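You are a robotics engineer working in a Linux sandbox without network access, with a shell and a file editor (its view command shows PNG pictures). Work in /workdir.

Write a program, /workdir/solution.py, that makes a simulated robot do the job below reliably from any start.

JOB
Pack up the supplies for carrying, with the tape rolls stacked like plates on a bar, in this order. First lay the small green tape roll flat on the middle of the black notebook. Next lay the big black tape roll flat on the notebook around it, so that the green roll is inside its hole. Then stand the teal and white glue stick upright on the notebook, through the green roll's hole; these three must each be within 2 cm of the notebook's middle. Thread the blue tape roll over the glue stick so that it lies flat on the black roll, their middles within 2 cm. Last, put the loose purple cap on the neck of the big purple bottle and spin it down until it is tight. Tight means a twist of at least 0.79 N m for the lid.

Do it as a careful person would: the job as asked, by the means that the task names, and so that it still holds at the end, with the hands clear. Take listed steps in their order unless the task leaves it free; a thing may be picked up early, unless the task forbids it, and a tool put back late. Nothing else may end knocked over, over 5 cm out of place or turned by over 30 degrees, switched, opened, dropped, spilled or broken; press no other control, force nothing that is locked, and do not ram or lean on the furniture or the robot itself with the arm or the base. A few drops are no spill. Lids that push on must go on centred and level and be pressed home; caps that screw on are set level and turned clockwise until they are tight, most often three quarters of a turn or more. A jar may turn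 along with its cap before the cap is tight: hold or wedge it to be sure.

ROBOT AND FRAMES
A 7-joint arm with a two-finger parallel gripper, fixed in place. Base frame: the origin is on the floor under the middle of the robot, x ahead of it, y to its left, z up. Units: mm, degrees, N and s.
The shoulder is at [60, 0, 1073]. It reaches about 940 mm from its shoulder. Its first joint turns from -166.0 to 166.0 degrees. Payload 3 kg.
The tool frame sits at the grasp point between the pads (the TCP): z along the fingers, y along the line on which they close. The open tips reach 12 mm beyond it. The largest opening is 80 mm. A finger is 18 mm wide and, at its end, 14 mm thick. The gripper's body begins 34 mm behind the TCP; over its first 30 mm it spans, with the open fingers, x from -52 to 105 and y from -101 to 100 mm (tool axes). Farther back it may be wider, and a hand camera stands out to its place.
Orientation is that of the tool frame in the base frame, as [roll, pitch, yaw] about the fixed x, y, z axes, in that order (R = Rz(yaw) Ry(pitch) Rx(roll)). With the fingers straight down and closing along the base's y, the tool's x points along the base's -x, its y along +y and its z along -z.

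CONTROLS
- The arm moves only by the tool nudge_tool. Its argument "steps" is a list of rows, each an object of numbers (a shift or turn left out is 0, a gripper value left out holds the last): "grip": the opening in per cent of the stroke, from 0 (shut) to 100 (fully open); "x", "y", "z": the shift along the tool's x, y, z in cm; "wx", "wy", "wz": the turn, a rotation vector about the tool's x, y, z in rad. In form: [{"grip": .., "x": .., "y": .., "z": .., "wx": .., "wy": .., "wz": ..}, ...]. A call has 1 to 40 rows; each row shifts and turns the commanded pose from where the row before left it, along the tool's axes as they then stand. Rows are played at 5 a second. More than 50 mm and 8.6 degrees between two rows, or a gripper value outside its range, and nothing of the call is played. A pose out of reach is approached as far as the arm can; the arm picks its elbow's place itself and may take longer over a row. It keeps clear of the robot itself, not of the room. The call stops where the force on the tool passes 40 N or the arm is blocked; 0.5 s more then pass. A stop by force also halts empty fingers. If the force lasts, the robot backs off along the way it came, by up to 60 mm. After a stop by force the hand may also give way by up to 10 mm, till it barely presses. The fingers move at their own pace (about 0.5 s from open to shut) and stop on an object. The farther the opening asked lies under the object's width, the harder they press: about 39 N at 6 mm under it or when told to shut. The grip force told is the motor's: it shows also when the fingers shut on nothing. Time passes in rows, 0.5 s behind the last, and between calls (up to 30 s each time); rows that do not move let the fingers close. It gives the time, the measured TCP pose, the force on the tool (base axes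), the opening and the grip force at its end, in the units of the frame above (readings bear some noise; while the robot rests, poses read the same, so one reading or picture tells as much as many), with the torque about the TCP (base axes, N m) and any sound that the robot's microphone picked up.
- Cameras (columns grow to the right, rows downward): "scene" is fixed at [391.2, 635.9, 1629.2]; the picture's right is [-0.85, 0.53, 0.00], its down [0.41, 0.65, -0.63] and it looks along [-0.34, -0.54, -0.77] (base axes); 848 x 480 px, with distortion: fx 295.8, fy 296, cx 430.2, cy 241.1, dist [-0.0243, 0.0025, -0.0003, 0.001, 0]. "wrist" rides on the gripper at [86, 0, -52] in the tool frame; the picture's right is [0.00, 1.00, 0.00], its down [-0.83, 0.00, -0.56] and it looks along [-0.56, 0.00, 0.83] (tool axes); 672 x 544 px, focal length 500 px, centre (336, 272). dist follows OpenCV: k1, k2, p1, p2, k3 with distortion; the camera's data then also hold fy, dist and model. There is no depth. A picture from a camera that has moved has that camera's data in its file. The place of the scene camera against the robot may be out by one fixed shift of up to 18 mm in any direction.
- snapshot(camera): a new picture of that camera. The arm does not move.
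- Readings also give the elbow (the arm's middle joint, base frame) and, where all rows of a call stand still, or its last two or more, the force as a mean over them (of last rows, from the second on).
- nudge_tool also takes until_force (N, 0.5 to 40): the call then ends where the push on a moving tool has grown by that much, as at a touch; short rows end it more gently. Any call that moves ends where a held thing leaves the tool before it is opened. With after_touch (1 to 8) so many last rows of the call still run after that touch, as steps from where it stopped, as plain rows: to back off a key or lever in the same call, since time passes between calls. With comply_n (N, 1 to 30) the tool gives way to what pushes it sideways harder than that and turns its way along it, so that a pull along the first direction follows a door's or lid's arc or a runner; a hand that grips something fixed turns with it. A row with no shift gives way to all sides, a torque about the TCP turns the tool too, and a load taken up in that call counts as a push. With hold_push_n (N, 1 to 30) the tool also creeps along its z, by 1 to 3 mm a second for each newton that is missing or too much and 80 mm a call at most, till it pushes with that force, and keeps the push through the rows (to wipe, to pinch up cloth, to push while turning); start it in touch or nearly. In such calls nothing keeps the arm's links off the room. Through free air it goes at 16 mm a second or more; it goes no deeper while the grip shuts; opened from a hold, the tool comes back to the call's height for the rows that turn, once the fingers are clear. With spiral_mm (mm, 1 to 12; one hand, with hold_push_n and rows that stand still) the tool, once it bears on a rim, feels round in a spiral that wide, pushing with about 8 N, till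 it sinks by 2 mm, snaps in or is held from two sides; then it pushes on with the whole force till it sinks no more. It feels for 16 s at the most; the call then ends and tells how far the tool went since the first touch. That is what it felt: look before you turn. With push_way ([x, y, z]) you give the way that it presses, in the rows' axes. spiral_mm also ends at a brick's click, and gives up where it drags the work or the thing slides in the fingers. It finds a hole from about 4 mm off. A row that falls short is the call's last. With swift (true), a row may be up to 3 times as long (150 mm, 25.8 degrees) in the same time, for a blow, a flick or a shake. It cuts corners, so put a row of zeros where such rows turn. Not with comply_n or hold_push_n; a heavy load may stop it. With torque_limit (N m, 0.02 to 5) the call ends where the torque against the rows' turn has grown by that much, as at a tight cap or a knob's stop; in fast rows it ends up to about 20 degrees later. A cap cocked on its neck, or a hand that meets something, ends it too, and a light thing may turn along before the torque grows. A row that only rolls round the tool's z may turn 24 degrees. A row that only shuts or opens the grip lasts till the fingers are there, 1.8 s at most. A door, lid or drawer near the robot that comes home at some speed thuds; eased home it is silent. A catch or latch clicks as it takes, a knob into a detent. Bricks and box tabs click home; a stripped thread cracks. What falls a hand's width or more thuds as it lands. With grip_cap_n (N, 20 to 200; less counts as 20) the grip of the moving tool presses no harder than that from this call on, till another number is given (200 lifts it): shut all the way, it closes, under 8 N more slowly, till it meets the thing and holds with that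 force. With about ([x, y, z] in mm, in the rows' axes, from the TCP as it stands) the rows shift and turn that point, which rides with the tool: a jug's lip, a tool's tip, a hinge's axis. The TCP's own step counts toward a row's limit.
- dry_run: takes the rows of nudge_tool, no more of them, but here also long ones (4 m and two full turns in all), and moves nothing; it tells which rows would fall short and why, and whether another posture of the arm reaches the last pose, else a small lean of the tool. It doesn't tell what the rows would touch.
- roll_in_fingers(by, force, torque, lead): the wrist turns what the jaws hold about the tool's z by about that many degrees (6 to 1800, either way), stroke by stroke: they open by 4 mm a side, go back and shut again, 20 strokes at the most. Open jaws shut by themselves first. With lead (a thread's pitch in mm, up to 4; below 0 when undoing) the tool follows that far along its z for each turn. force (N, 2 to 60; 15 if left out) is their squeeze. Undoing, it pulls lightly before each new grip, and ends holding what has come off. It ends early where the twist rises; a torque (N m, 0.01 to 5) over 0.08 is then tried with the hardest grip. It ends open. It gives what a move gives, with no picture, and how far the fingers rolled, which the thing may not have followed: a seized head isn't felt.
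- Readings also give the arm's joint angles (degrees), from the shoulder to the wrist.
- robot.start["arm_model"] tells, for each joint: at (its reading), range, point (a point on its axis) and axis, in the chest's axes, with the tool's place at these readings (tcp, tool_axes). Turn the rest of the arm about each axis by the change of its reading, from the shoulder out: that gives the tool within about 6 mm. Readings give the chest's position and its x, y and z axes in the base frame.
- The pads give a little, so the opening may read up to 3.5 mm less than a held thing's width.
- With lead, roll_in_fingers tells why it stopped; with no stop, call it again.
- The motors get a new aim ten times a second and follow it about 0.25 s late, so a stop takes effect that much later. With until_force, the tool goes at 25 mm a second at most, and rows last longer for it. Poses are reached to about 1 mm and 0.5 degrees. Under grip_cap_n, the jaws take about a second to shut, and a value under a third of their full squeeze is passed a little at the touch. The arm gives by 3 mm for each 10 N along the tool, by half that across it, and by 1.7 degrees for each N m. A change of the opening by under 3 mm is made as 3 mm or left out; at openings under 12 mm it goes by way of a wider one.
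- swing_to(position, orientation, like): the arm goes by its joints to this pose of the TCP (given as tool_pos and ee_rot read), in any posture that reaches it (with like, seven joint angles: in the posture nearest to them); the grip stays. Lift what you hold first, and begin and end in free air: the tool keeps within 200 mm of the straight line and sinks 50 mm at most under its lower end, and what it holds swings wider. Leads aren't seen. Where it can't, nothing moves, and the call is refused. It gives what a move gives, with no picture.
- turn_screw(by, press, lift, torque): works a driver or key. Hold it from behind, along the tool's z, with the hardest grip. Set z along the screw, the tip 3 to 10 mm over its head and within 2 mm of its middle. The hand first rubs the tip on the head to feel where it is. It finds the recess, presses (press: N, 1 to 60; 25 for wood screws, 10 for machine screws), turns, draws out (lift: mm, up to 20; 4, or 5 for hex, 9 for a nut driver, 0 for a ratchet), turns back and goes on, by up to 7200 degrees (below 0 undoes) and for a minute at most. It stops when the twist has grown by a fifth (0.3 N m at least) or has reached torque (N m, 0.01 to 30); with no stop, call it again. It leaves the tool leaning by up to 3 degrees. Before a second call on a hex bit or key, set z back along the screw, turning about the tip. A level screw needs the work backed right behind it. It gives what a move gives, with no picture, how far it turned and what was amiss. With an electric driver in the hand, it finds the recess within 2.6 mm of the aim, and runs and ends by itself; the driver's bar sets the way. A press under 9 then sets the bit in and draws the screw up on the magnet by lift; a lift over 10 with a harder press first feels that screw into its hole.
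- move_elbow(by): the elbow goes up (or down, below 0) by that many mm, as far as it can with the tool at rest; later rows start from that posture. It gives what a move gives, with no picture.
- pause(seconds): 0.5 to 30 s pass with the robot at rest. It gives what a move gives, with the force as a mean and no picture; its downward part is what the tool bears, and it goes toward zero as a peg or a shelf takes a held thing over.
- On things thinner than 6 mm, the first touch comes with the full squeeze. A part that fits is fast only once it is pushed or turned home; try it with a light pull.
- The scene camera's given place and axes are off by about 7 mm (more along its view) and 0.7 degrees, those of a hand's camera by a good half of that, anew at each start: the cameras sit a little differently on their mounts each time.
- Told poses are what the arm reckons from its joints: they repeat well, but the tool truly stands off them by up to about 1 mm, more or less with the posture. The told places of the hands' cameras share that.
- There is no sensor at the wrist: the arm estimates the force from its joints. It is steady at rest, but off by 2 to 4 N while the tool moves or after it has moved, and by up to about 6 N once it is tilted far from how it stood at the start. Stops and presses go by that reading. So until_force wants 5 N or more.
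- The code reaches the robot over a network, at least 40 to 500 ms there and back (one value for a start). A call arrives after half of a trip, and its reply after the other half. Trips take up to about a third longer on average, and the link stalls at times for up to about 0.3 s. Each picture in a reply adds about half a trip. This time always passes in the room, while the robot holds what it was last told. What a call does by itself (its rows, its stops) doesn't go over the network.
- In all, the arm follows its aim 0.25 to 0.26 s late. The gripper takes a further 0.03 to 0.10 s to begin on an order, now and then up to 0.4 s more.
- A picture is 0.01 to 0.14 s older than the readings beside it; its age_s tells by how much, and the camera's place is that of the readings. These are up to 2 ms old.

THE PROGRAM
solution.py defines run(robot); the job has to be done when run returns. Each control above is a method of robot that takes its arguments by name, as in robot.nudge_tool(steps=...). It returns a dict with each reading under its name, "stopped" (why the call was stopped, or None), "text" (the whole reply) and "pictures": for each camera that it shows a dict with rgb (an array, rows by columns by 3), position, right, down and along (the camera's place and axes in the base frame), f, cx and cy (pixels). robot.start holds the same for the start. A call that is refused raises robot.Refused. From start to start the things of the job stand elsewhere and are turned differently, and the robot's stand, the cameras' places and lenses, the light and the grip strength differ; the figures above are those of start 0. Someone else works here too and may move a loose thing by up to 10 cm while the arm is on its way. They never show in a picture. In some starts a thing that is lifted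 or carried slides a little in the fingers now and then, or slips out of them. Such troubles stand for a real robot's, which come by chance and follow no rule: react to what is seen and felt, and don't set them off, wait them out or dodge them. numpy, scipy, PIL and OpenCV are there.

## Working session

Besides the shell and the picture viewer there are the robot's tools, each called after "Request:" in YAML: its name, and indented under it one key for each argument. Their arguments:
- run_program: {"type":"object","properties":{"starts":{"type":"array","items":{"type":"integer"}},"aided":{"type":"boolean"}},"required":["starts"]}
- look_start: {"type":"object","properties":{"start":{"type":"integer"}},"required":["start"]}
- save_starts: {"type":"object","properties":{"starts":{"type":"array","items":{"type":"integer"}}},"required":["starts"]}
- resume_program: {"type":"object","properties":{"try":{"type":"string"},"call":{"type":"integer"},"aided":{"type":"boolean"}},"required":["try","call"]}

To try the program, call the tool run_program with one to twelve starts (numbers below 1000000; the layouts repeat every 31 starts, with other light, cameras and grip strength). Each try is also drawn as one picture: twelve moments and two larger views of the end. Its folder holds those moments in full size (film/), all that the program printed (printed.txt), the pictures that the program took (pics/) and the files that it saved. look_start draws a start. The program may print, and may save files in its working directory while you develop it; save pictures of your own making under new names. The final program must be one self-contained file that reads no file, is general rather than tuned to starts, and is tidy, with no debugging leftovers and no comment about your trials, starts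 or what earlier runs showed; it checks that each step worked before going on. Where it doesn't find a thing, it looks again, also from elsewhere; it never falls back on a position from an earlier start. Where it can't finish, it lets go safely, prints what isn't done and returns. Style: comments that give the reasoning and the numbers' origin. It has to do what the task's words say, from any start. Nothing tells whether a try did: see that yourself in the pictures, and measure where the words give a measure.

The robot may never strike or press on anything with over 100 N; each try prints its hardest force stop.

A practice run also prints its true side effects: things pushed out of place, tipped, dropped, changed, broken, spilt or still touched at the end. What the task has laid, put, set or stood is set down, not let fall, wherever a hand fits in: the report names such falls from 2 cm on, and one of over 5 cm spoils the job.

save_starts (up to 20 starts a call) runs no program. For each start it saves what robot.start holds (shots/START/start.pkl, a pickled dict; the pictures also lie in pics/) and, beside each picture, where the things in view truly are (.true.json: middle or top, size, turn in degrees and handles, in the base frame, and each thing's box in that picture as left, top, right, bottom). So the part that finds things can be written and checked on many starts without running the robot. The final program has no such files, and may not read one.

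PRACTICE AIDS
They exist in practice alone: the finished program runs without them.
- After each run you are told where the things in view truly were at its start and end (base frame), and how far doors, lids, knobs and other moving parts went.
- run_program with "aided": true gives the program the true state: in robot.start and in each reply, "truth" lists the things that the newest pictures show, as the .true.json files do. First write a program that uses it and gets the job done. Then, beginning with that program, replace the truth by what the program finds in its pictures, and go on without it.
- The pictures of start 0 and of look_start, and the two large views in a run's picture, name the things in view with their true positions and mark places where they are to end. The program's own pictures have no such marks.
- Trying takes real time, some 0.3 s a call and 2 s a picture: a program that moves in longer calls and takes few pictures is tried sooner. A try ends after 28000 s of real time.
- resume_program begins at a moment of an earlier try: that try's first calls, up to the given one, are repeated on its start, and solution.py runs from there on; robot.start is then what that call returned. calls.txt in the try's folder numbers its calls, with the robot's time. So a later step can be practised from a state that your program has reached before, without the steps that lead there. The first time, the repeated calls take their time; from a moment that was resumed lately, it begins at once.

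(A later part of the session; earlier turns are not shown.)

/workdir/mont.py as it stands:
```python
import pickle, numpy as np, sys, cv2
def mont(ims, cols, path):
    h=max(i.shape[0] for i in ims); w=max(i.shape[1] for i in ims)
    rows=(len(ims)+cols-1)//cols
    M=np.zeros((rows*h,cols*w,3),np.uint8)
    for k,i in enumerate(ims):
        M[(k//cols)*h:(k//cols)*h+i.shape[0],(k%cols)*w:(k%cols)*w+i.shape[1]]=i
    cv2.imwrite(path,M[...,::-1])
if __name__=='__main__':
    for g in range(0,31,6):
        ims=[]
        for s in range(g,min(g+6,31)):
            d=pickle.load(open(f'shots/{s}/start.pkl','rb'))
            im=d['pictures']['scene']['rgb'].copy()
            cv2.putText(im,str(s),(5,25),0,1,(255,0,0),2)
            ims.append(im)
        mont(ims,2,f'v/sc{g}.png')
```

```bash
cd /workdir; cat > solution.py <<'E'
import numpy as np, time, pickle, os, sys
from scipy.spatial.transform import Rotation as Rot
def pose(r):
    return np.array(r['tool_pos'],float), Rot.from_euler('xyz',r['ee_rot'],degrees=True).as_matrix()
def down(yaw):
    return Rot.from_euler('xyz',[180,0,180+yaw],degrees=True).as_matrix()
def rows(p0,R0,p1,R1,step=40,ang=7.5,grip=None):
    rv=Rot.from_matrix(R0.T@R1).as_rotvec()
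    n=int(max(1,np.ceil(np.linalg.norm(p1-p0)/step),np.ceil(np.degrees(np.linalg.norm(rv))/ang)))
    out=[];R=R0
    for i in range(n):
        d=R.T@(p1-p0)/n/10; w=rv/n
        o=dict(x=d[0],y=d[1],z=d[2],wx=w[0],wy=w[1],wz=w[2])
        o={k:float(v) for k,v in o.items()}
        if grip is not None:o['grip']=grip
        out.append(o); R=R@Rot.from_rotvec(w).as_matrix()
    return out
def run(robot):
    print(os.getcwd(), sys.path[:3], os.path.exists('/workdir/mont.py'))
    print([m for m in dir(robot) if not m.startswith('_')])
    r=robot.start
    print(r['truth'])
    T={t['name']:t for t in (r['truth']['things'] if isinstance(r['truth'],dict) else r['truth'])}
    log=[]
    def go(p,R,grip=None):
        nonlocal r
        p0,R0=pose(r); t=time.time()
        r=robot.nudge_tool(steps=rows(p0,R0,np.array(p,float),R,grip=grip))
        print('go',np.round(p,1),'->',r['tool_pos'],r['ee_rot'],r['time'],list(r.get('pictures',{})),r['stopped'],round(time.time()-t,2))
    def snap(c='wrist'):
        t=time.time()
        s=robot.snapshot(camera=c); log.append(s); print('snap',round(time.time()-t,2),list(s.keys()))
        return s
    go([400,250,1330],down(40)); print(r['text']); print(r.keys())
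    s=snap(); print(s['text']); print(s.get('truth'))
    print(robot.dry_run(steps=[dict(x=-60)]))
    for name,h in [('insulating tape',60),('glue stick',90),('duct tape',70),('masking tape',70),('notebook',150),('lid',60)]:
        c=np.array(T[name]['centre']); az=np.degrees(np.arctan2(c[1],c[0]-60))
        p0,_=pose(r)
        go([p0[0],p0[1],1100] if p0[2]<1100 else p0,pose(r)[1])
        go([c[0],c[1],1100],down(az))
        go([c[0],c[1],c[2]+h],down(az))
        snap()
    p0,R0=pose(r)
    go([p0[0],p0[1],1280],R0)
    c=np.array(T['laundry detergent']['centre']); az=np.degrees(np.arctan2(c[1],c[0]-60))
    go([c[0],c[1],1280],down(az)); snap()
    go([c[0],c[1],1240],down(az)); snap(); snap('scene')
    go([c[0],c[1],1240],down(az),grip=0); go([c[0],c[1],1240],down(az),grip=0);snap()
    pickle.dump(log,open('log.pkl','wb'))
E
```

```text
(no output)
```

Request:
run_program:
  starts: [4]
  aided: true

```text
start 4: the program ran to its end; ended at 37 s after 36 calls; force stops 0; side effects: none; picture: runs/004_start4/film.png
truly, at the start (base frame, mm): insulating tape middle [338.0, 213.0, 919.0], turned 38.0 degrees; notebook middle [545.0, 191.0, 916.0], turned 45.0 degrees; duct tape middle [678.0, 32.0, 934.0], turned 40.0 degrees; glue stick middle [409.0, 85.0, 958.0], turned 34.0 degrees; masking tape middle [731.0, -157.0, 922.0], turned 86.0 degrees; laundry detergent middle [569.0, 527.0, 1051.0], turned 123.0 degrees; lid middle [212.0, 396.0, 930.0], turned 45.0 degrees
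truly, at the end (base frame, mm): insulating tape middle [377.0, 180.0, 919.0], turned 41.0 degrees; notebook middle [545.0, 191.0, 916.0], turned 45.0 degrees; duct tape middle [678.0, 32.0, 934.0], turned 40.0 degrees; glue stick middle [409.0, 85.0, 958.0], turned 34.0 degrees; masking tape middle [731.0, -157.0, 922.0], turned 86.0 degrees; laundry detergent middle [569.0, 527.0, 1051.0], turned 123.0 degrees; tape measure middle [517.0, 431.0, 943.0], turned 115.0 degrees; torch middle [757.0, 686.0, 1490.0], turned -45.0 degrees; door key middle [404.0, 520.0, 911.0], turned 75.0 degrees; tissue box middle [622.0, 820.0, 1504.0], turned -45.0 degrees; kitchen roll middle [608.0, 848.0, 1025.0], turned 45.0 degrees; marker pen middle [700.0, 332.0, 919.0], turned 142.0 degrees; pencil middle [658.0, 276.0, 914.0], turned 127.0 degrees
truly, parts that move: kettle switch turns from 0 (shut) to 14 (open) degrees: 0 at the start, 0 to 0 on the way, 0 at the end; tool drawer slides from 0 (shut) to 420 (open) mm: 0 at the start, 0 to 0 on the way, 0 at the end
180.0, 0.1, -142.4] 4.8 [] None 2.15
go [338. 213. 979.] -> [338.1, 212.5, 978.2] [180.0, 0.0, -142.4] 6.2 [] None 1.32
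snap 1.4 ['stopped', 'text', 'taken', 'truth', 'pictures']
go [ 338.1  212.5 1100. ] -> [338.1, 213.3, 1099.9] [180.0, 0.1, -142.4] 8.0 [] None 1.6
go [ 409.   85. 1100.] -> [408.8, 84.1, 1100.7] [-179.8, 0.1, -166.5] 9.3 [] None 1.86
go [ 409.   85. 1048.] -> [409.0, 85.3, 1047.8] [-179.8, 0.0, -166.5] 10.3 [] None 1.1
snap 1.11 ['stopped', 'text', 'taken', 'truth', 'pictures']
go [ 409.    85.3 1100. ] -> [408.7, 85.9, 1100.2] [-179.9, 0.1, -166.5] 11.5 [] None 1.04
go [ 678.   32. 1100.] -> [679.1, 32.2, 1097.7] [-179.9, -0.3, -176.9] 13.5 [] None 2.51
go [ 678.   32. 1004.] -> [677.0, 31.9, 1005.6] [-179.9, -0.1, -176.9] 14.7 [] None 1.26
snap 0.9 ['stopped', 'text', 'taken', 'truth', 'pictures']
go [ 677.    31.9 1100. ] -> [676.2, 31.6, 1099.9] [180.0, 0.0, -176.8] 16.2 [] None 1.7
go [ 731. -157. 1100.] -> [731.0, -157.3, 1099.4] [180.0, 0.0, 166.8] 17.9 [] None 1.84
go [ 731. -157.  992.] -> [731.2, -156.6, 992.3] [180.0, 0.0, 166.7] 19.1 [] None 2.08
snap 0.91 ['stopped', 'text', 'taken', 'truth', 'pictures']
go [ 731.2 -156.6 1100. ] -> [730.8, -156.2, 1099.5] [180.0, 0.0, 166.7] 20.5 [] None 1.49
go [ 545.  191. 1100.] -> [544.7, 190.3, 1100.1] [-179.8, 0.1, -158.5] 23.1 [] None 2.71
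go [ 545.  191. 1066.] -> [545.8, 190.8, 1065.7] [179.6, -0.2, -158.6] 23.9 [] None 2.04
snap 1.12 ['stopped', 'text', 'taken', 'truth', 'pictures']
go [ 545.8  190.8 1100. ] -> [545.6, 191.0, 1100.7] [179.6, -0.1, -158.6] 24.8 [] None 1.41
go [ 212.  396. 1100.] -> [211.2, 396.1, 1098.9] [-179.6, -0.1, -111.0] 27.4 [] None 3.14
go [212. 396. 990.] -> [212.0, 396.3, 989.6] [179.8, 0.1, -111.1] 28.8 [] None 1.56
snap 1.35 ['stopped', 'text', 'taken', 'truth', 'pictures']
go [ 212.   396.3 1280. ] -> [213.1, 396.6, 1280.2] [179.8, 0.2, -111.1] 31.2 [] None 2.32
go [ 569.  527. 1280.] -> [509.4, 505.9, 1277.6] [-180.0, -0.3, -129.8] 33.8 [] None 2.97
snap 1.44 ['stopped', 'text', 'taken', 'truth', 'pictures']
go [ 569.  527. 1240.] -> [512.1, 506.4, 1274.8] [-180.0, -0.2, -130.3] 34.8 [] None 1.26
snap 1.02 ['stopped', 'text', 'taken', 'truth', 'pictures']
snap 1.17 ['stopped', 'text', 'taken', 'truth', 'pictures']
go [ 569.  527. 1240.] -> [515.0, 506.8, 1271.7] [-180.0, -0.1, -130.6] 36.3 [] None 1.38
go [ 569.  527. 1240.] -> [517.7, 506.9, 1269.7] [-180.0, -0.1, -130.6] 37.1 [] None 0.93
snap 0.95 ['stopped', 'text', 'taken', 'truth', 'pictures']
```

```bash
cd /workdir; ls runs/004_start4 runs/004_start4/pics; head -c 5000 runs/004_start4/printed.txt; cat runs/004_start4/calls.txt | cut -c1-200 | head -20
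```

```text
runs/004_start4:
calls.txt
film
film.png
log.pkl
pics
printed.txt
solution.py

runs/004_start4/pics:
000_scene.json
000_scene.png
000_wrist.json
000_wrist.png
002_wrist.json
002_wrist.png
008_wrist.json
008_wrist.png
012_wrist.json
012_wrist.png
017_wrist.json
017_wrist.png
022_wrist.json
022_wrist.png
027_wrist.json
027_wrist.png
032_wrist.json
032_wrist.png
036_wrist.json
036_wrist.png
038_wrist.json
038_wrist.png
039_scene.json
039_scene.png
042_wrist.json
042_wrist.png
['Refused', 'start']
[{'name': 'insulating tape', 'centre': [338.0, 213.0, 919.0], 'size': [62.0, 62.0, 19.0], 'yaw': 38.0, 'tilt': 0, 'foot_top_z': [910.0, 929.0]}, {'name': 'notebook', 'centre': [545.0, 191.0, 916.0], 'size': [155.0, 210.0, 13.0], 'yaw': 45.0, 'tilt': 0, 'foot_top_z': [910.0, 923.0]}, {'name': 'duct tape', 'centre': [678.0, 32.0, 934.0], 'size': [115.0, 115.0, 48.0], 'yaw': 40.0, 'tilt': 0, 'foot_top_z': [910.0, 958.0]}, {'name': 'glue stick', 'centre': [409.0, 85.0, 958.0], 'size': [25.0, 24.0, 97.0], 'yaw': 34.0, 'tilt': 0, 'foot_top_z': [910.0, 1007.0]}, {'name': 'masking tape', 'centre': [731.0, -157.0, 922.0], 'size': [112.0, 112.0, 25.0], 'yaw': 86.0, 'tilt': 0, 'foot_top_z': [910.0, 935.0]}, {'name': 'laundry detergent', 'centre': [569.0, 527.0, 1051.0], 'size': [165.0, 92.0, 283.0], 'yaw': 123.0, 'tilt': 0, 'foot_top_z': [910.0, 1193.0], 'handles': [[532.0, 583.0, 1073.0]]}, {'name': 'lid', 'centre': [212.0, 396.0, 930.0], 'size': [58.0, 58.0, 40.0], 'yaw': 45.0, 'tilt': 0, 'foot_top_z': [910.0, 950.0]}]
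go [ 400  250 1330] -> [399.5, 250.5, 1329.6] [179.7, -0.1, -139.9] 1.8 [] None 1.63
time: 1.8
tool_pos: [399.5, 250.5, 1329.6]
ee_rot: [179.7, -0.1, -139.9]
ft_force: [-0.6, 0.8, 0.9]
ft_torque: [-0.16, 0.15, 0.01]
width: 80.1
gripper_force: 0.0
joint angles: [39.5, -20.5, -2.4, 101.9, -0.6, 98.6, -2.9]
elbow: [36.9, -24.0, 1397.9]
joints allow a turn about the tool's z of: [130.0, -260.0]
chest position: [-0.4, -0.1, 1073.0]
chest axes: [[1.0, 0.0, 0.0001], [0.0, 1.0, 0.0], [-0.0001, 0.0, 1.0]]
dict_keys(['stopped', 'text', 'time', 'tool_pos', 'ee_rot', 'ft_force', 'ft_torque', 'width', 'gripper_force', 'joint angles', 'elbow', "joints allow a turn about the tool's z of", 'chest position', 'chest axes', 'truth', 'pictures'])
snap 1.1 ['stopped', 'text', 'taken', 'truth', 'pictures']
taken
[{'name': 'insulating tape', 'centre': [338.0, 213.0, 919.0], 'size': [62.0, 62.0, 19.0], 'yaw': 38.0, 'tilt': 0, 'foot_top_z': [910.0, 929.0]}, {'name': 'notebook', 'centre': [545.0, 191.0, 916.0], 'size': [155.0, 210.0, 13.0], 'yaw': 45.0, 'tilt': 0, 'foot_top_z': [910.0, 923.0]}, {'name': 'duct tape', 'centre': [678.0, 32.0, 934.0], 'size': [115.0, 115.0, 48.0], 'yaw': 40.0, 'tilt': 0, 'foot_top_z': [910.0, 958.0]}, {'name': 'glue stick', 'centre': [409.0, 85.0, 958.0], 'size': [25.0, 24.0, 97.0], 'yaw': 34.0, 'tilt': 0, 'foot_top_z': [910.0, 1007.0]}, {'name': 'masking tape', 'centre': [731.0, -157.0, 922.0], 'size': [112.0, 112.0, 25.0], 'yaw': 86.0, 'tilt': 0, 'foot_top_z': [910.0, 935.0]}, {'name': 'laundry detergent', 'centre': [569.0, 527.0, 1051.0], 'size': [165.0, 92.0, 283.0], 'yaw': 123.0, 'tilt': 0, 'foot_top_z': [910.0, 1193.0], 'handles': [[532.0, 583.0, 1073.0]]}, {'name': 'tape measure', 'centre': [517.0, 431.0, 943.0], 'size': [72.0, 32.0, 67.0], 'yaw': 115.0, 'tilt':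 1, 'foot_top_z': [910.0, 977.0]}]
{'stopped': None, 'text': 'would fall short: row 1 (row 1: the arm is stretched; short by 383.0 mm and 0.0 degrees; no clear posture reaches the last pose from here)', 'would fall short': 'row 1 (row 1: the arm is stretched; short by 383.0 mm and 0.0 degrees; no clear posture reaches the last pose from here)', 'truth': [{'name': 'insulating tape', 'centre': [338.0, 213.0, 919.0], 'size': [62.0, 62.0, 19.0], 'yaw': 38.0, 'tilt': 0, 'foot_top_z': [910.0, 929.0]}, {'name': 'notebook', 'centre': [545.0, 191.0, 916.0], 'size': [155.0, 210.0, 13.0], 'yaw': 45.0, 'tilt': 0, 'foot_top_z': [910.0, 923.0]}, {'name': 'duct tape', 'centre': [678.0, 32.0, 934.0], 'size': [115.0, 115.0, 48.0], 'yaw': 40.0, 'tilt': 0, 'foot_top_z': [910.0, 958.0]}, {'name': 'glue stick', 'centre': [409.0, 85.0, 958.0], 'size': [25.0, 24.0, 97.0], 'yaw': 34.0, 'tilt': 0, 'foot_top_z': [910.0, 1007.0]}, {'name': 'masking tape', 'centre': [731.0, -157.0, 922.0], 'size': [112.0, 112.0, 25.0], 'yaw': 86.0, 'tilt': 0, 'foot_top_z': [910.0, 935.0]}, {'name': 'laundry detergent', 'centre': [569.0, 527.0, 1051.0], 'size': [165.0, 92.0, 283.0], 'yaw': 123.0, 'tilt': 0, 'foot_top_z': [910.0, 1193.0], 'handles': [[532.0, 583.0, 1073.0]]}, {'name': 'tape measure', 'centre': [517.0, 431.0, 943.0], 'size': [72.0, 32.0, 67.0], 'yaw': 115.0, 'tilt': 1, 'foot_top_z': [910.0, 977.0]}], 'pictures': {}}
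go [ 399.5  250.5 1329.6] -> [400.0, 249.8, 1329.6] [179.8, 0.0, -140.1] 2.9 [] None 0.86
go [ 338.  213. 1100.] -> [338.1, 212.3, 1100.4] [180.0, 0.1, -142.4] 4.8 [] None 2.15
go [338. 213. 979.] -> [338.1, 212.5, 978.2] [180.0, 0.0, -142.4] 6.2 [] None 1.32
snap 1.4 ['stopped', 'text', 'taken', 'truth', 'pictures']
go [ 338.1  212.5 1100. ] -> [338.1, 213.3, 1099.9] [180.0, 0.1, -142.4] 8.0 [] None 1.6
go [ 409.   85. 1100.] -> [408.8, 84.1, 1100.7] [-179.8, 0.1, -166.5] 9.3 [] None 1.86
go [ 409.   85. 1048.] -> [409.0, 85.3, 1047.8] [-179.8, 0.0, -166.5] 10.3 [] None 1.1
snap 1 1.8 s nudge_tool
2 1.9 s snapshot
3 2.0 s dry_run
4 2.9 s nudge_tool
5 4.8 s nudge_tool
6 6.2 s nudge_tool
7 6.3 s snapshot
8 8.0 s nudge_tool
9 9.3 s nudge_tool
10 10.3 s nudge_tool
11 10.4 s snapshot
12 11.5 s nudge_tool
13 13.5 s nudge_tool
14 14.7 s nudge_tool
15 14.8 s snapshot
16 16.2 s nudge_tool
17 17.9 s nudge_tool
18 19.1 s nudge_tool
19 19.2 s snapshot
20 20.5 s nudge_tool
```

View /workdir/runs/004_start4/film.png

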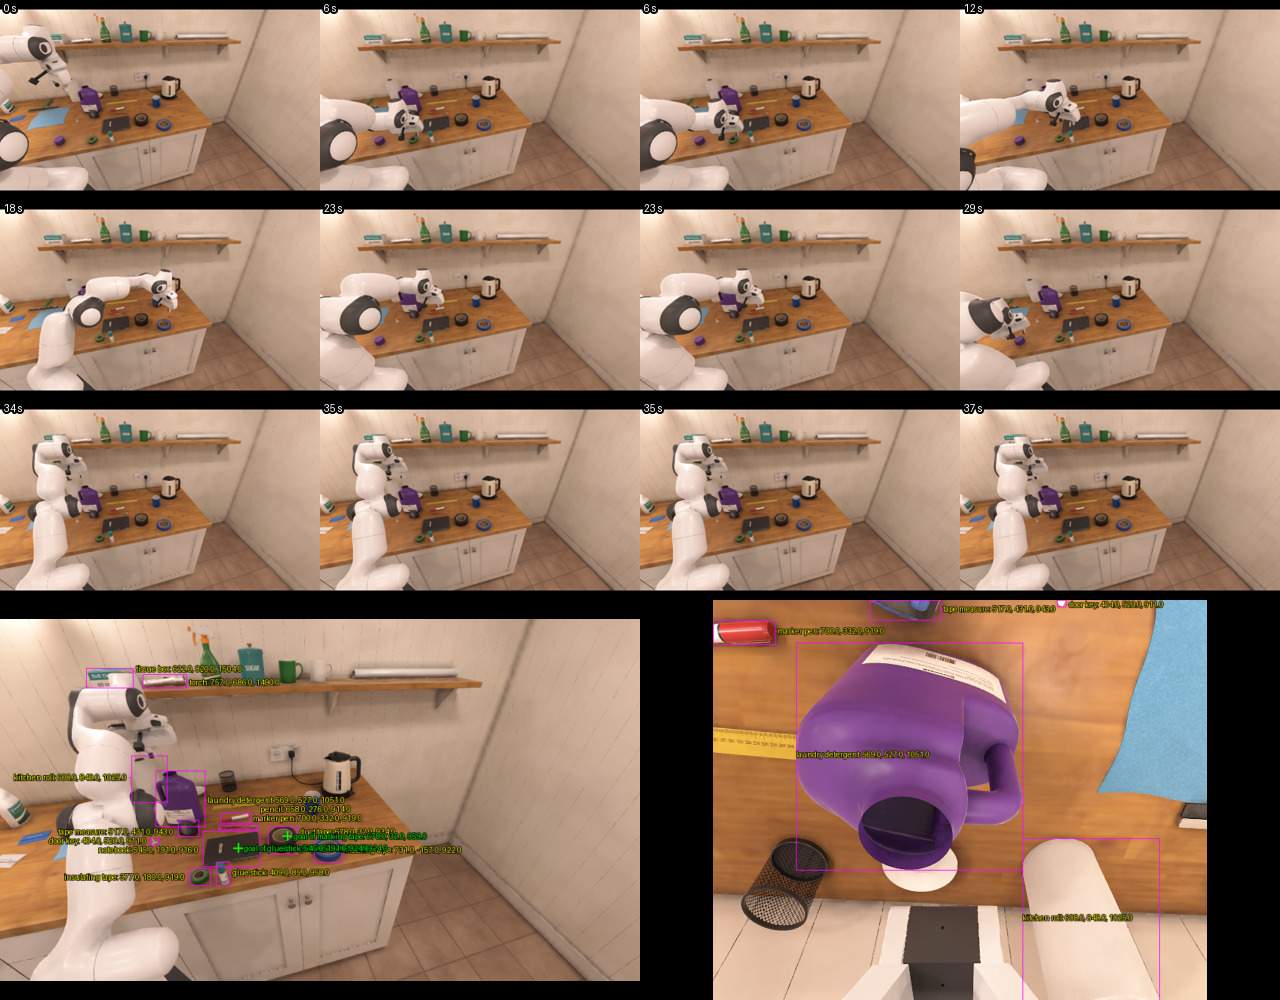

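```bash
cd /workdir; python3 -c "
from mont import *
import glob
fs=['008','012','017','022','027','032']
mont([cv2.imread(f'runs/004_start4/pics/{f}_wrist.png')[...,::-1] for f in fs],3,'v/a.png')"
```

```text
(no output)
```

View /workdir/v/a.png

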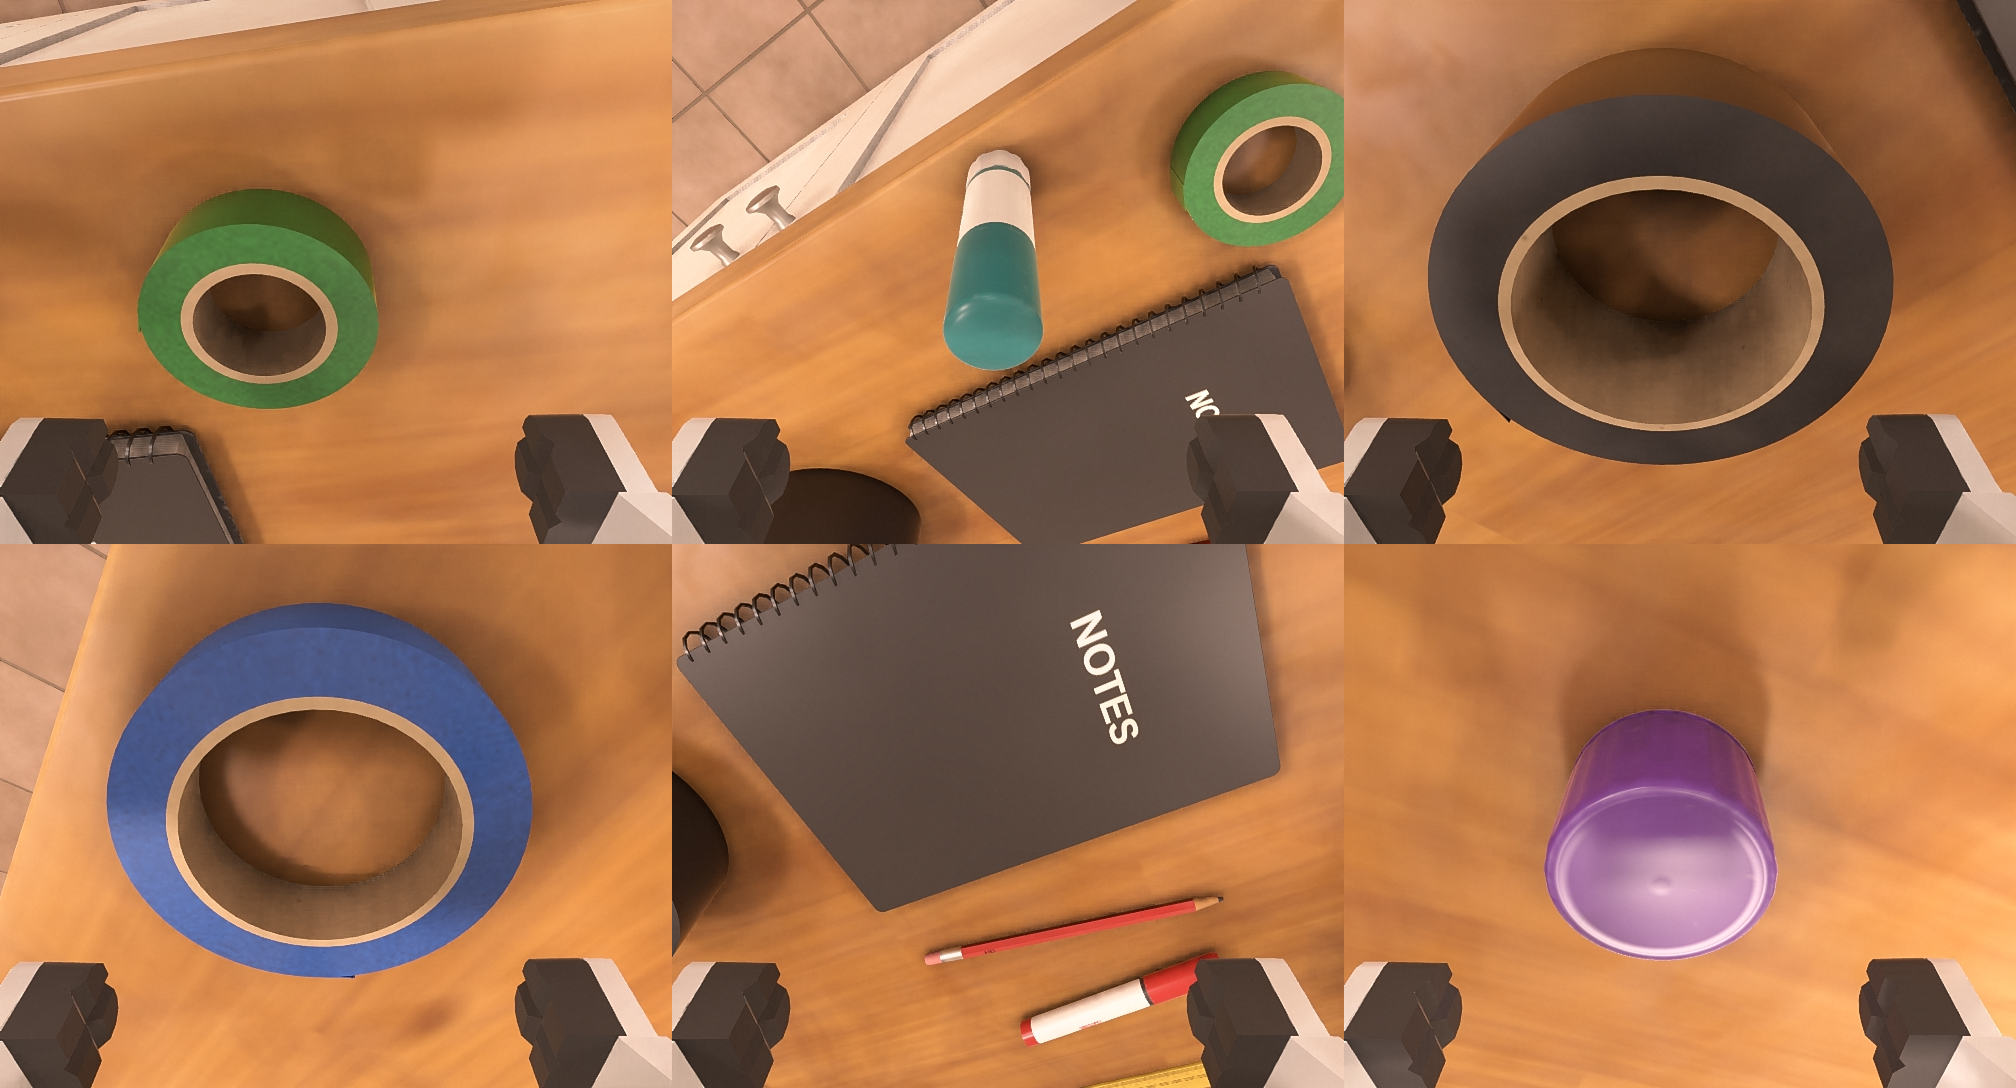

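```bash
cd /workdir; cat > t1.py <<'E'
import pickle, numpy as np, cv2
from mont import mont
from scipy.spatial.transform import Rotation as Rot
for s in range(31):
    d=pickle.load(open(f'shots/{s}/start.pkl','rb'))
    p=d['pictures']['wrist']; R=Rot.from_euler('xyz',d['ee_rot'],degrees=True).as_matrix()
    print(s,np.round(R.T@(p['position']-d['tool_pos']),1),np.round(R.T@p['along'],4),np.round(R.T@p['right'],4),p['f'],p['cx'],p['cy'],p.get('dist'),p['rgb'].shape, d['pictures']['scene']['rgb'].shape) if s%3==0 else None
L=pickle.load(open('runs/004_start4/log.pkl','rb'))
im=L[-1]['pictures']['wrist']['rgb']
# back-project on the plane x=10 of the tool
def side(im,x):
    C=np.array([86,0,-52.]);r=np.array([0,1,0.]);dn=np.array([-.8264,0,-.563]);al=np.array([-.563,0,.8264])
    Y,Z=np.meshgrid(np.arange(-60,60,.15),np.arange(20,-30,-.15))
    P=np.stack([np.full_like(Y,x),Y,Z],-1)-C
    u=336+499.6*(P@r)/(P@al);v=272+499.6*(P@dn)/(P@al)
    o=cv2.remap(im,u.astype('f'),v.astype('f'),1)
    for y in range(-60,61,10): cv2.line(o,(int((y+60)/.15),0),(int((y+60)/.15),400),(0,255,255),1)
    for z in range(-30,21,10): cv2.line(o,(0,int((20-z)/.15)),(900,int((20-z)/.15)),(0,255,255),1)
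    return o
mont([side(im,9),side(L[1]['pictures']['wrist']['rgb'],9)],1,'v/a.png')
E
python3 t1.py
```

```text
0 [ 86.6  -0.8 -52.4] [-0.563   0.0012  0.8264] [ 2.e-03  1.e+00 -1.e-04] 499.6 336.0 272.0 None (544, 672, 3) (480, 848, 3)
3 [ 85.9   0.6 -52.4] [-5.622e-01  5.000e-04  8.270e-01] [ 1.e-04  1.e+00 -6.e-04] 499.6 336.0 272.0 None (544, 672, 3) (480, 848, 3)
6 [ 85.8  -0.5 -52.3] [-5.618e-01 -1.000e-04  8.273e-01] [-7.e-04  1.e+00 -2.e-04] 499.6 336.0 272.0 None (544, 672, 3) (480, 848, 3)
9 [ 86.1  -0.1 -52.2] [-5.636e-01 -3.000e-04  8.260e-01] [1.e-04 1.e+00 4.e-04] 499.6 336.0 272.0 None (544, 672, 3) (480, 848, 3)
12 [ 87.2  -0.5 -52.1] [-0.5627  0.0018  0.8267] [ 9.0e-04  1.0e+00 -1.7e-03] 499.6 336.0 272.0 None (544, 672, 3) (480, 848, 3)
15 [ 85.5  -0.1 -52.1] [-5.620e-01  7.000e-04  8.271e-01] [ 7.e-04  1.e+00 -5.e-04] 499.6 336.0 272.0 None (544, 672, 3) (480, 848, 3)
18 [ 86.3  -0.3 -52.4] [-5.629e-01  3.000e-04  8.265e-01] [1.1e-03 1.0e+00 4.0e-04] 499.6 336.0 272.0 None (544, 672, 3) (480, 848, 3)
21 [ 86.6   0.8 -52.2] [-5.628e-01 -5.000e-04  8.267e-01] [-6.e-04  1.e+00  3.e-04] 499.6 336.0 272.0 None (544, 672, 3) (480, 848, 3)
24 [ 86.8   0.5 -52.1] [-5.626e-01  1.000e-04  8.267e-01] [-1.2e-03  1.0e+00 -9.0e-04] 499.6 336.0 272.0 None (544, 672, 3) (480, 848, 3)
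27 [ 85.7   0.2 -52.4] [-0.5621 -0.0015  0.827 ] [-9.0e-04  1.0e+00  1.2e-03] 499.6 336.0 272.0 None (544, 672, 3) (480, 848, 3)
30 [ 86.8   0.1 -52.1] [-0.563   0.0016  0.8264] [ 0.0012  1.     -0.0011] 499.6 336.0 272.0 None (544, 672, 3) (480, 848, 3)
```

View /workdir/v/a.png

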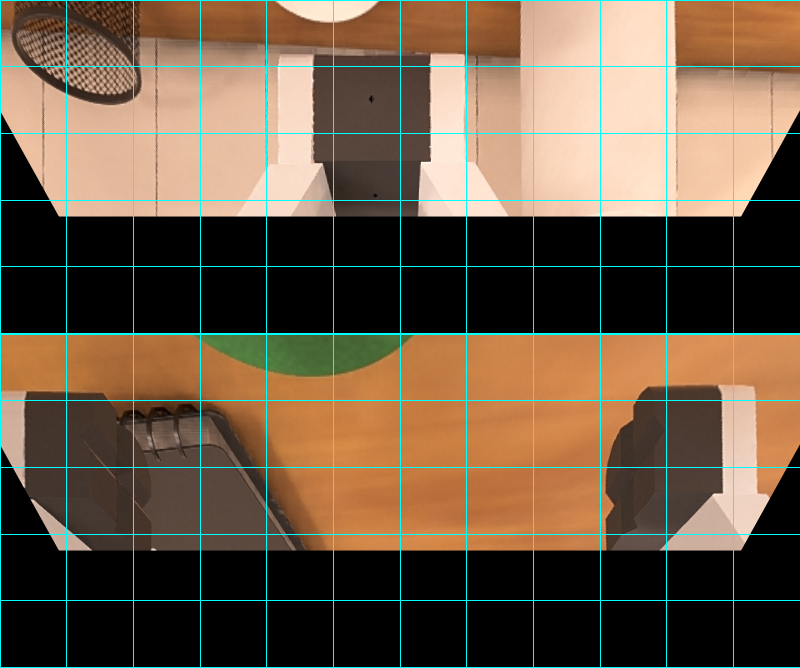

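```bash
cd /workdir; cat > lib.py <<'E'
import numpy as np, time, pickle
from scipy.spatial.transform import Rotation as Rot
np.set_printoptions(precision=2,suppress=True,linewidth=160)
def pose(r):
    return np.array(r['tool_pos'],float), Rot.from_euler('xyz',r['ee_rot'],degrees=True).as_matrix()
def down(yaw,lean=0):
    return Rot.from_euler('z',yaw,degrees=True).as_matrix()@Rot.from_euler('y',-lean,degrees=True).as_matrix()@np.diag([-1.,1,-1])
def rows(p0,R0,p1,R1,step=40,ang=7.5,grip=None):
    rv=Rot.from_matrix(R0.T@R1).as_rotvec()
    n=int(max(1,np.ceil(np.linalg.norm(p1-p0)/step),np.ceil(np.degrees(np.linalg.norm(rv))/ang)))
    out=[];R=R0
    for i in range(n):
        d=R.T@(p1-p0)/n/10; w=rv/n
        o=dict(x=d[0],y=d[1],z=d[2],wx=w[0],wy=w[1],wz=w[2])
        o={k:float(v) for k,v in o.items()}
        if grip is not None:o['grip']=grip
        out.append(o); R=R@Rot.from_rotvec(w).as_matrix()
    return out
def az(c): return np.degrees(np.arctan2(c[1],c[0]-60))
class B:
    def __init__(s,robot):
        s.robot=robot; s.r=robot.start; s.log=[]; s.T={}; s.upd(s.r)
    def upd(s,r):
        for t in r.get('truth',[]): s.T[t['name']]=t
    def show(s,tag,r=None):
        r=r or s.r
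        extra={k:v for k,v in r.items() if k not in('stopped','text','time','tool_pos','ee_rot','ft_force','ft_torque','width','gripper_force','joint angles','elbow',"joints allow a turn about the tool's z of",'chest position','chest axes','truth','pictures')}
        print(tag,'t',r['time'],r['tool_pos'],r['ee_rot'],'F',r['ft_force'],'T',r['ft_torque'],'w',r['width'],r['gripper_force'],r['stopped'] or '',extra or '')
    def call(s,name,tag='',**k):
        s.r=getattr(s.robot,name)(**k); s.upd(s.r); s.show(name[:5]+' '+tag); return s.r
    def go(s,p,R=None,grip=None,step=40,ang=7.5,**k):
        p0,R0=pose(s.r); R=R0 if R is None else R
        return s.call('nudge_tool',str(np.round(p,1)),steps=rows(p0,R0,np.array(p,float),R,step,ang,grip=grip),**k)
    def up(s,dz,**k): return s.go(pose(s.r)[0]+[0,0,dz],**k)
    def grip(s,w,**k): return s.call('nudge_tool','grip',steps=[dict(grip=w/.8)],**k)
    def snap(s,c='wrist',tag=''):
        q=s.robot.snapshot(camera=c); s.upd(q); s.log.append(dict(tag=tag,pic=q['pictures'][c],r={k:v for k,v in s.r.items() if k!='pictures'},truth=dict(s.T)))
        if c=='wrist':
            p,R=pose(s.r); print('  cam in tool',R.T@(q['pictures'][c]['position']-p))
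        return q
    def th(s,*names):
        for n in names:
            t=s.T.get(n); print('   ',n,t and (t['centre'],t['yaw'],t['tilt'],t['foot_top_z']))
    def save(s): pickle.dump(s.log,open('log.pkl','wb'))
E
cat > solution.py <<'E'
import sys; sys.path.insert(0,'/workdir')
from lib import *
def run(robot):
    b=B(robot); N='laundry detergent'
    c=np.array(b.T[N]['centre']); a=az(c)
    for y,l,dz in [(0,0,80),(-70,0,80),(70,0,80),(-140,0,80),(140,0,80),(0,0,40)]:
        if y in(70,140): b.go([c[0],c[1],1175+dz],down(a))
        b.go([c[0],c[1],1175+dz],down(a+y,l),ang=8.4); b.snap(tag='neck')
    b.go([c[0],c[1],1260],down(a))
    l=np.array(b.T['lid']['centre']); 
    b.go([l[0],l[1],1260],down(az(l)+0)); b.go([l[0],l[1],1000],down(az(l))); b.snap(tag='lid'); b.th('lid',N)
    b.call('pause',seconds=1); b.snap(tag='lid');b.th('lid',N)
    l=np.array(b.T['lid']['centre']);
    b.go([l[0],l[1],960],down(az(l)));b.go([l[0],l[1],930],down(az(l)),step=10)
    b.grip(0); b.up(20); b.snap(tag='held'); b.th('lid',N)
    b.go([l[0],l[1],1240]); b.go([c[0],c[1],1240],down(a)); b.snap(tag='held'); b.th('lid',N)
    b.save()
E
```

```text
(no output)
```

Request:
run_program:
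  starts: [6]
  aided: true

```text
start 6: the program ran to its end; ended at 49 s after 28 calls; force stops 0; side effects: laundry detergent/cap is still touched; picture: runs/005_start6/film.png
truly, at the start (base frame, mm): insulating tape middle [260.0, 397.0, 919.0], turned -143.0 degrees; notebook middle [509.0, 368.0, 916.0], turned 45.0 degrees; duct tape middle [808.0, 97.0, 934.0], turned 58.0 degrees; glue stick middle [473.0, 185.0, 958.0], turned 127.0 degrees; masking tape middle [605.0, 133.0, 922.0], turned -135.0 degrees; laundry detergent middle [363.0, 499.0, 1051.0], turned -150.0 degrees; lid middle [177.0, 573.0, 930.0], turned 45.0 degrees
truly, at the end (base frame, mm): insulating tape middle [260.0, 397.0, 919.0], turned -143.0 degrees; notebook middle [509.0, 368.0, 916.0], turned 45.0 degrees; duct tape middle [808.0, 97.0, 934.0], turned 58.0 degrees; glue stick middle [473.0, 185.0, 958.0], turned 127.0 degrees; masking tape middle [605.0, 133.0, 922.0], turned -135.0 degrees; laundry detergent middle [363.0, 499.0, 1051.0], turned -150.0 degrees; lid middle [363.0, 499.0, 1240.0], turned 25.0 degrees; tape measure middle [481.0, 608.0, 943.0], turned 115.0 degrees; door key middle [369.0, 697.0, 911.0], turned 75.0 degrees; pencil middle [622.0, 453.0, 914.0], turned 127.0 degrees; marker pen middle [665.0, 509.0, 919.0], turned 142.0 degrees
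truly, parts that move: tool drawer slides from 0 (shut) to 420 (open) mm: 0 at the start, 0 to 0 on the way, 0 at the end; tape drawer slides from 0 (shut) to 420 (open) mm: 0 at the start, 0 to 0 on the way, 0 at the end
 approached as far as the arm can': 'row 5 (row 5: joint 7 at its end (1 is at the shoulder); short by 1.0 mm and 7.0 degrees)'}
nudge [ 363.  499. 1255.] t 24.2 [363.2, 498.6, 1256.0] [179.9, -0.1, 18.4] F [-1.3, 0.6, 0.4] T [-0.1, -0.21, 0.09] w 80.0 0.0  
  cam in tool [ 86.83   0.39 -52.25]
nudge [ 363.  499. 1215.] t 28.9 [362.9, 498.9, 1215.1] [-179.6, 0.2, -121.2] F [2.0, 0.6, 2.6] T [-0.14, 0.22, -0.01] w 80.0 0.1  
  cam in tool [ 86.28  -0.83 -52.7 ]
nudge [ 363.  499. 1260.] t 30.6 [363.8, 498.3, 1260.3] [179.8, -0.2, -121.4] F [-0.6, -0.2, 0.9] T [-0.01, -0.03, 0.1] w 80.0 0.1  
nudge [ 177.  573. 1260.] t 32.6 [176.5, 573.0, 1259.5] [-179.7, -0.1, -101.7] F [-0.5, -0.4, 0.7] T [0.02, -0.21, 0.2] w 80.0 0.0  
nudge [ 177.  573. 1000.] t 34.9 [175.2, 574.0, 1000.0] [179.7, 0.0, -101.2] F [0.5, -0.4, 0.7] T [-0.01, 0.0, 0.11] w 80.0 0.0  
  cam in tool [ 87.04  -1.36 -52.01]
    lid ([177.0, 573.0, 930.0], 45.0, 0, [910.0, 950.0])
    laundry detergent ([363.0, 499.0, 1051.0], -150.0, 0, [910.0, 1193.0])
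pause  t 37.1 [176.0, 573.9, 1000.0] [179.6, 0.1, -101.2] F [0.0, -0.3, 1.1] T [-0.03, -0.06, 0.1] w 80.0 0.2  {'mean force': [0.13, -0.39, 1.29]}
  cam in tool [ 86.91  -0.45 -52.26]
    lid ([177.0, 573.0, 930.0], 45.0, 0, [910.0, 950.0])
    laundry detergent ([363.0, 499.0, 1051.0], -150.0, 0, [910.0, 1193.0])
nudge [177. 573. 960.] t 38.8 [176.5, 573.4, 959.9] [-179.9, 0.2, -101.7] F [-1.1, -0.4, 0.1] T [-0.04, -0.04, 0.18] w 80.0 0.1  
nudge [177. 573. 930.] t 40.2 [177.1, 572.9, 929.9] [-179.9, 0.2, -101.7] F [-0.3, 1.0, 1.1] T [-0.03, -0.07, 0.12] w 80.0 0.0  
nudge grip t 42.0 [177.6, 572.7, 930.3] [-179.9, -0.2, -101.5] F [-0.7, -0.7, 0.1] T [0.12, -0.14, 0.05] w 57.3 33.0  {'mean force': [-0.32, -0.04, 0.39]}
nudge [177.6 572.7 950.3] t 43.0 [177.9, 572.7, 949.8] [-179.9, -0.2, -101.5] F [0.1, -0.3, 1.3] T [-0.01, -0.02, 0.11] w 57.3 33.0  
  cam in tool [ 86.49  -0.2  -52.  ]
    lid ([177.0, 573.0, 950.0], 45.0, 0, [930.0, 970.0])
    laundry detergent ([363.0, 499.0, 1051.0], -150.0, 0, [910.0, 1193.0])
nudge [ 177.  573. 1240.] t 45.9 [176.7, 572.3, 1240.7] [-179.9, -0.2, -101.5] F [0.4, 0.7, 0.8] T [-0.13, 0.0, 0.04] w 57.3 33.2  
nudge [ 363.  499. 1240.] t 47.9 [362.7, 499.2, 1240.0] [179.8, -0.1, -121.0] F [0.2, 0.2, 1.4] T [-0.15, -0.01, 0.05] w 57.3 32.9  
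  cam in tool [ 86.15  -0.66 -51.85]
    lid ([363.0, 499.0, 1240.0], 25.0, 0, [1219.0, 1260.0])
    laundry detergent ([363.0, 499.0, 1051.0], -150.0, 0, [910.0, 1193.0])
```

```bash
cd /workdir; head -12 runs/005_start6/printed.txt | cut -c1-330; cat > showlog.py <<'E'
import sys,pickle,cv2
from mont import mont
L=pickle.load(open(sys.argv[1]+'/log.pkl','rb'))
idx=[int(a) for a in sys.argv[2].split(',')] if len(sys.argv)>2 else range(len(L))
sc=float(sys.argv[3]) if len(sys.argv)>3 else 1
ims=[]
for i in idx:
    im=cv2.resize(L[i]['pic']['rgb'],None,fx=sc,fy=sc,interpolation=cv2.INTER_AREA).copy(); cv2.putText(im,f"{i} {L[i]['tag']}",(5,20),0,.7,(255,255,0),2); ims.append(im)
mont(ims,max(1,min(len(ims),int(2050/ims[0].shape[1]))),'v/a.png')
E
python3 showlog.py runs/005_start6 0,1,3,5,8,9 0.8
```

```text
nudge [ 363.  499. 1255.] t 2.3 [363.5, 499.1, 1254.2] [179.9, 0.1, -121.3] F [-0.3, -0.2, 0.5] T [-0.01, -0.04, 0.13] w 80.0 0.0  
  cam in tool [ 86.75  -0.28 -52.65]
nudge [ 363.  499. 1255.] t 5.4 [362.6, 498.8, 1255.5] [-179.9, -0.1, 168.7] F [2.0, -0.4, -0.6] T [0.0, 0.13, 0.16] w 80.0 0.0  
  cam in tool [ 85.97  -0.53 -52.15]
nudge [ 363.  499. 1255.] t 8.7 [362.6, 499.0, 1255.4] [-179.9, 0.0, -121.1] F [0.1, -0.6, -0.7] T [0.09, -0.02, 0.09] w 80.0 0.1  
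nudge [ 363.  499. 1255.] t 11.3 [362.6, 498.6, 1255.7] [-179.9, 0.0, -51.2] F [0.7, -0.4, 2.5] T [0.06, 0.12, 0.06] w 80.0 0.1  
  cam in tool [ 86.52   0.18 -52.1 ]
nudge [ 363.  499. 1255.] t 18.3 [362.0, 498.5, 1255.6] [-179.9, 0.0, 98.7] F [0.0, -1.0, -0.4] T [0.1, 0.04, 0.07] w 80.0 0.0  
  cam in tool [ 86.16   0.75 -52.2 ]
nudge [ 363.  499. 1255.] t 20.8 [363.6, 499.1, 1254.2] [-179.6, -0.2, 127.6] F [0.0, -1.1, 0.9] T [0.06, 0.11, 0.1] w 80.0 0.1  {'out of reach, approached as far as the arm can': 'row 5 (row 5: joint 7 at its end (1 is at the shoulder); short by 1.0 mm and 7.0 degrees)'}
nudge [ 363.  499. 1255.] t 24.2 [363.2, 498.6, 1256.0] [179.9, -0.1, 18.4] F [-1.3, 0.6, 0.4] T [-0.1, -0.21, 0.09] w 80.0 0.0  
  cam in tool [ 86.83   0.39 -52.25]
```

View /workdir/v/a.png

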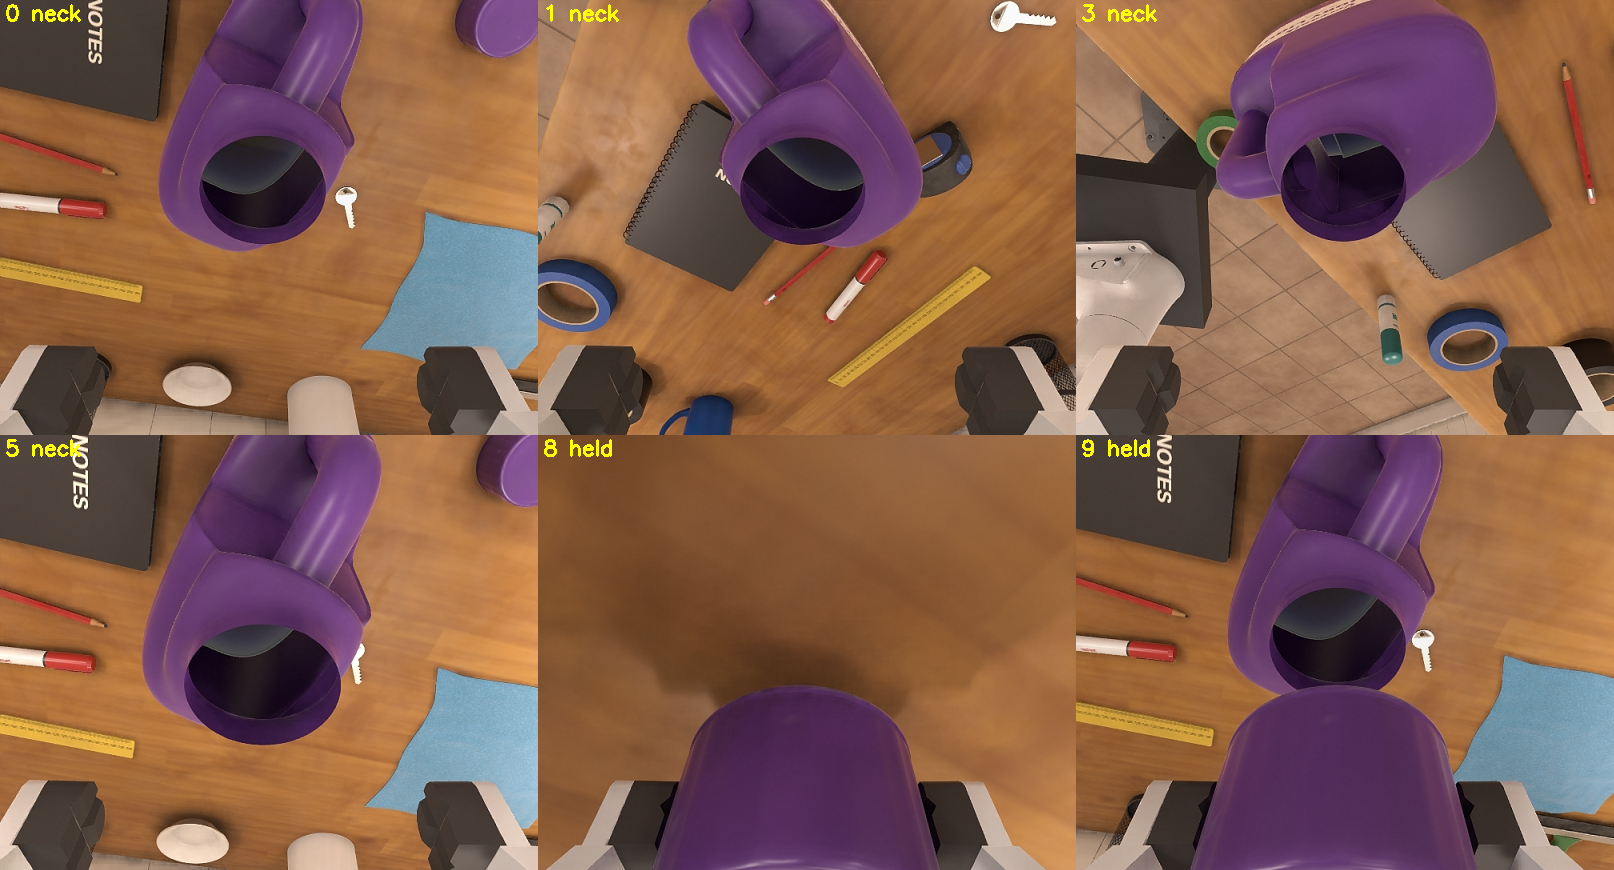

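```bash
cd /workdir; cat > solution.py <<'E'
import sys; sys.path.insert(0,'/workdir')
from lib import *
def run(robot):
    b=B(robot); N='laundry detergent'
    b.call('pause',seconds=.5)
    c=np.array([363,499.]); a=az(c)
    b.go([c[0],c[1],1205],down(a)); b.snap(tag='over')
    b.go([c[0],c[1],1160],down(a),step=2,until_force=6); b.snap(tag='touch'); b.th('lid',N)
    b.call('pause',seconds=.5)
    b.call('nudge_tool',steps=[{}]*5,hold_push_n=10); b.th('lid',N); print(b.r['text'])
    for i in range(12):
        b.call('nudge_tool',steps=[dict(wz=np.radians(6))]*5,hold_push_n=10); b.th('lid',N)
        if i%3==2:
            b.snap(tag='turn'); b.th('lid',N)
            b.call('nudge_tool',steps=[dict(grip=90)])
            b.snap(tag='open'); b.th('lid',N)
            p,R=pose(b.r)
            b.go([c[0],c[1],p[2]],down(a)); b.grip(0)
    b.save()
E
```

```text
(no output)
```

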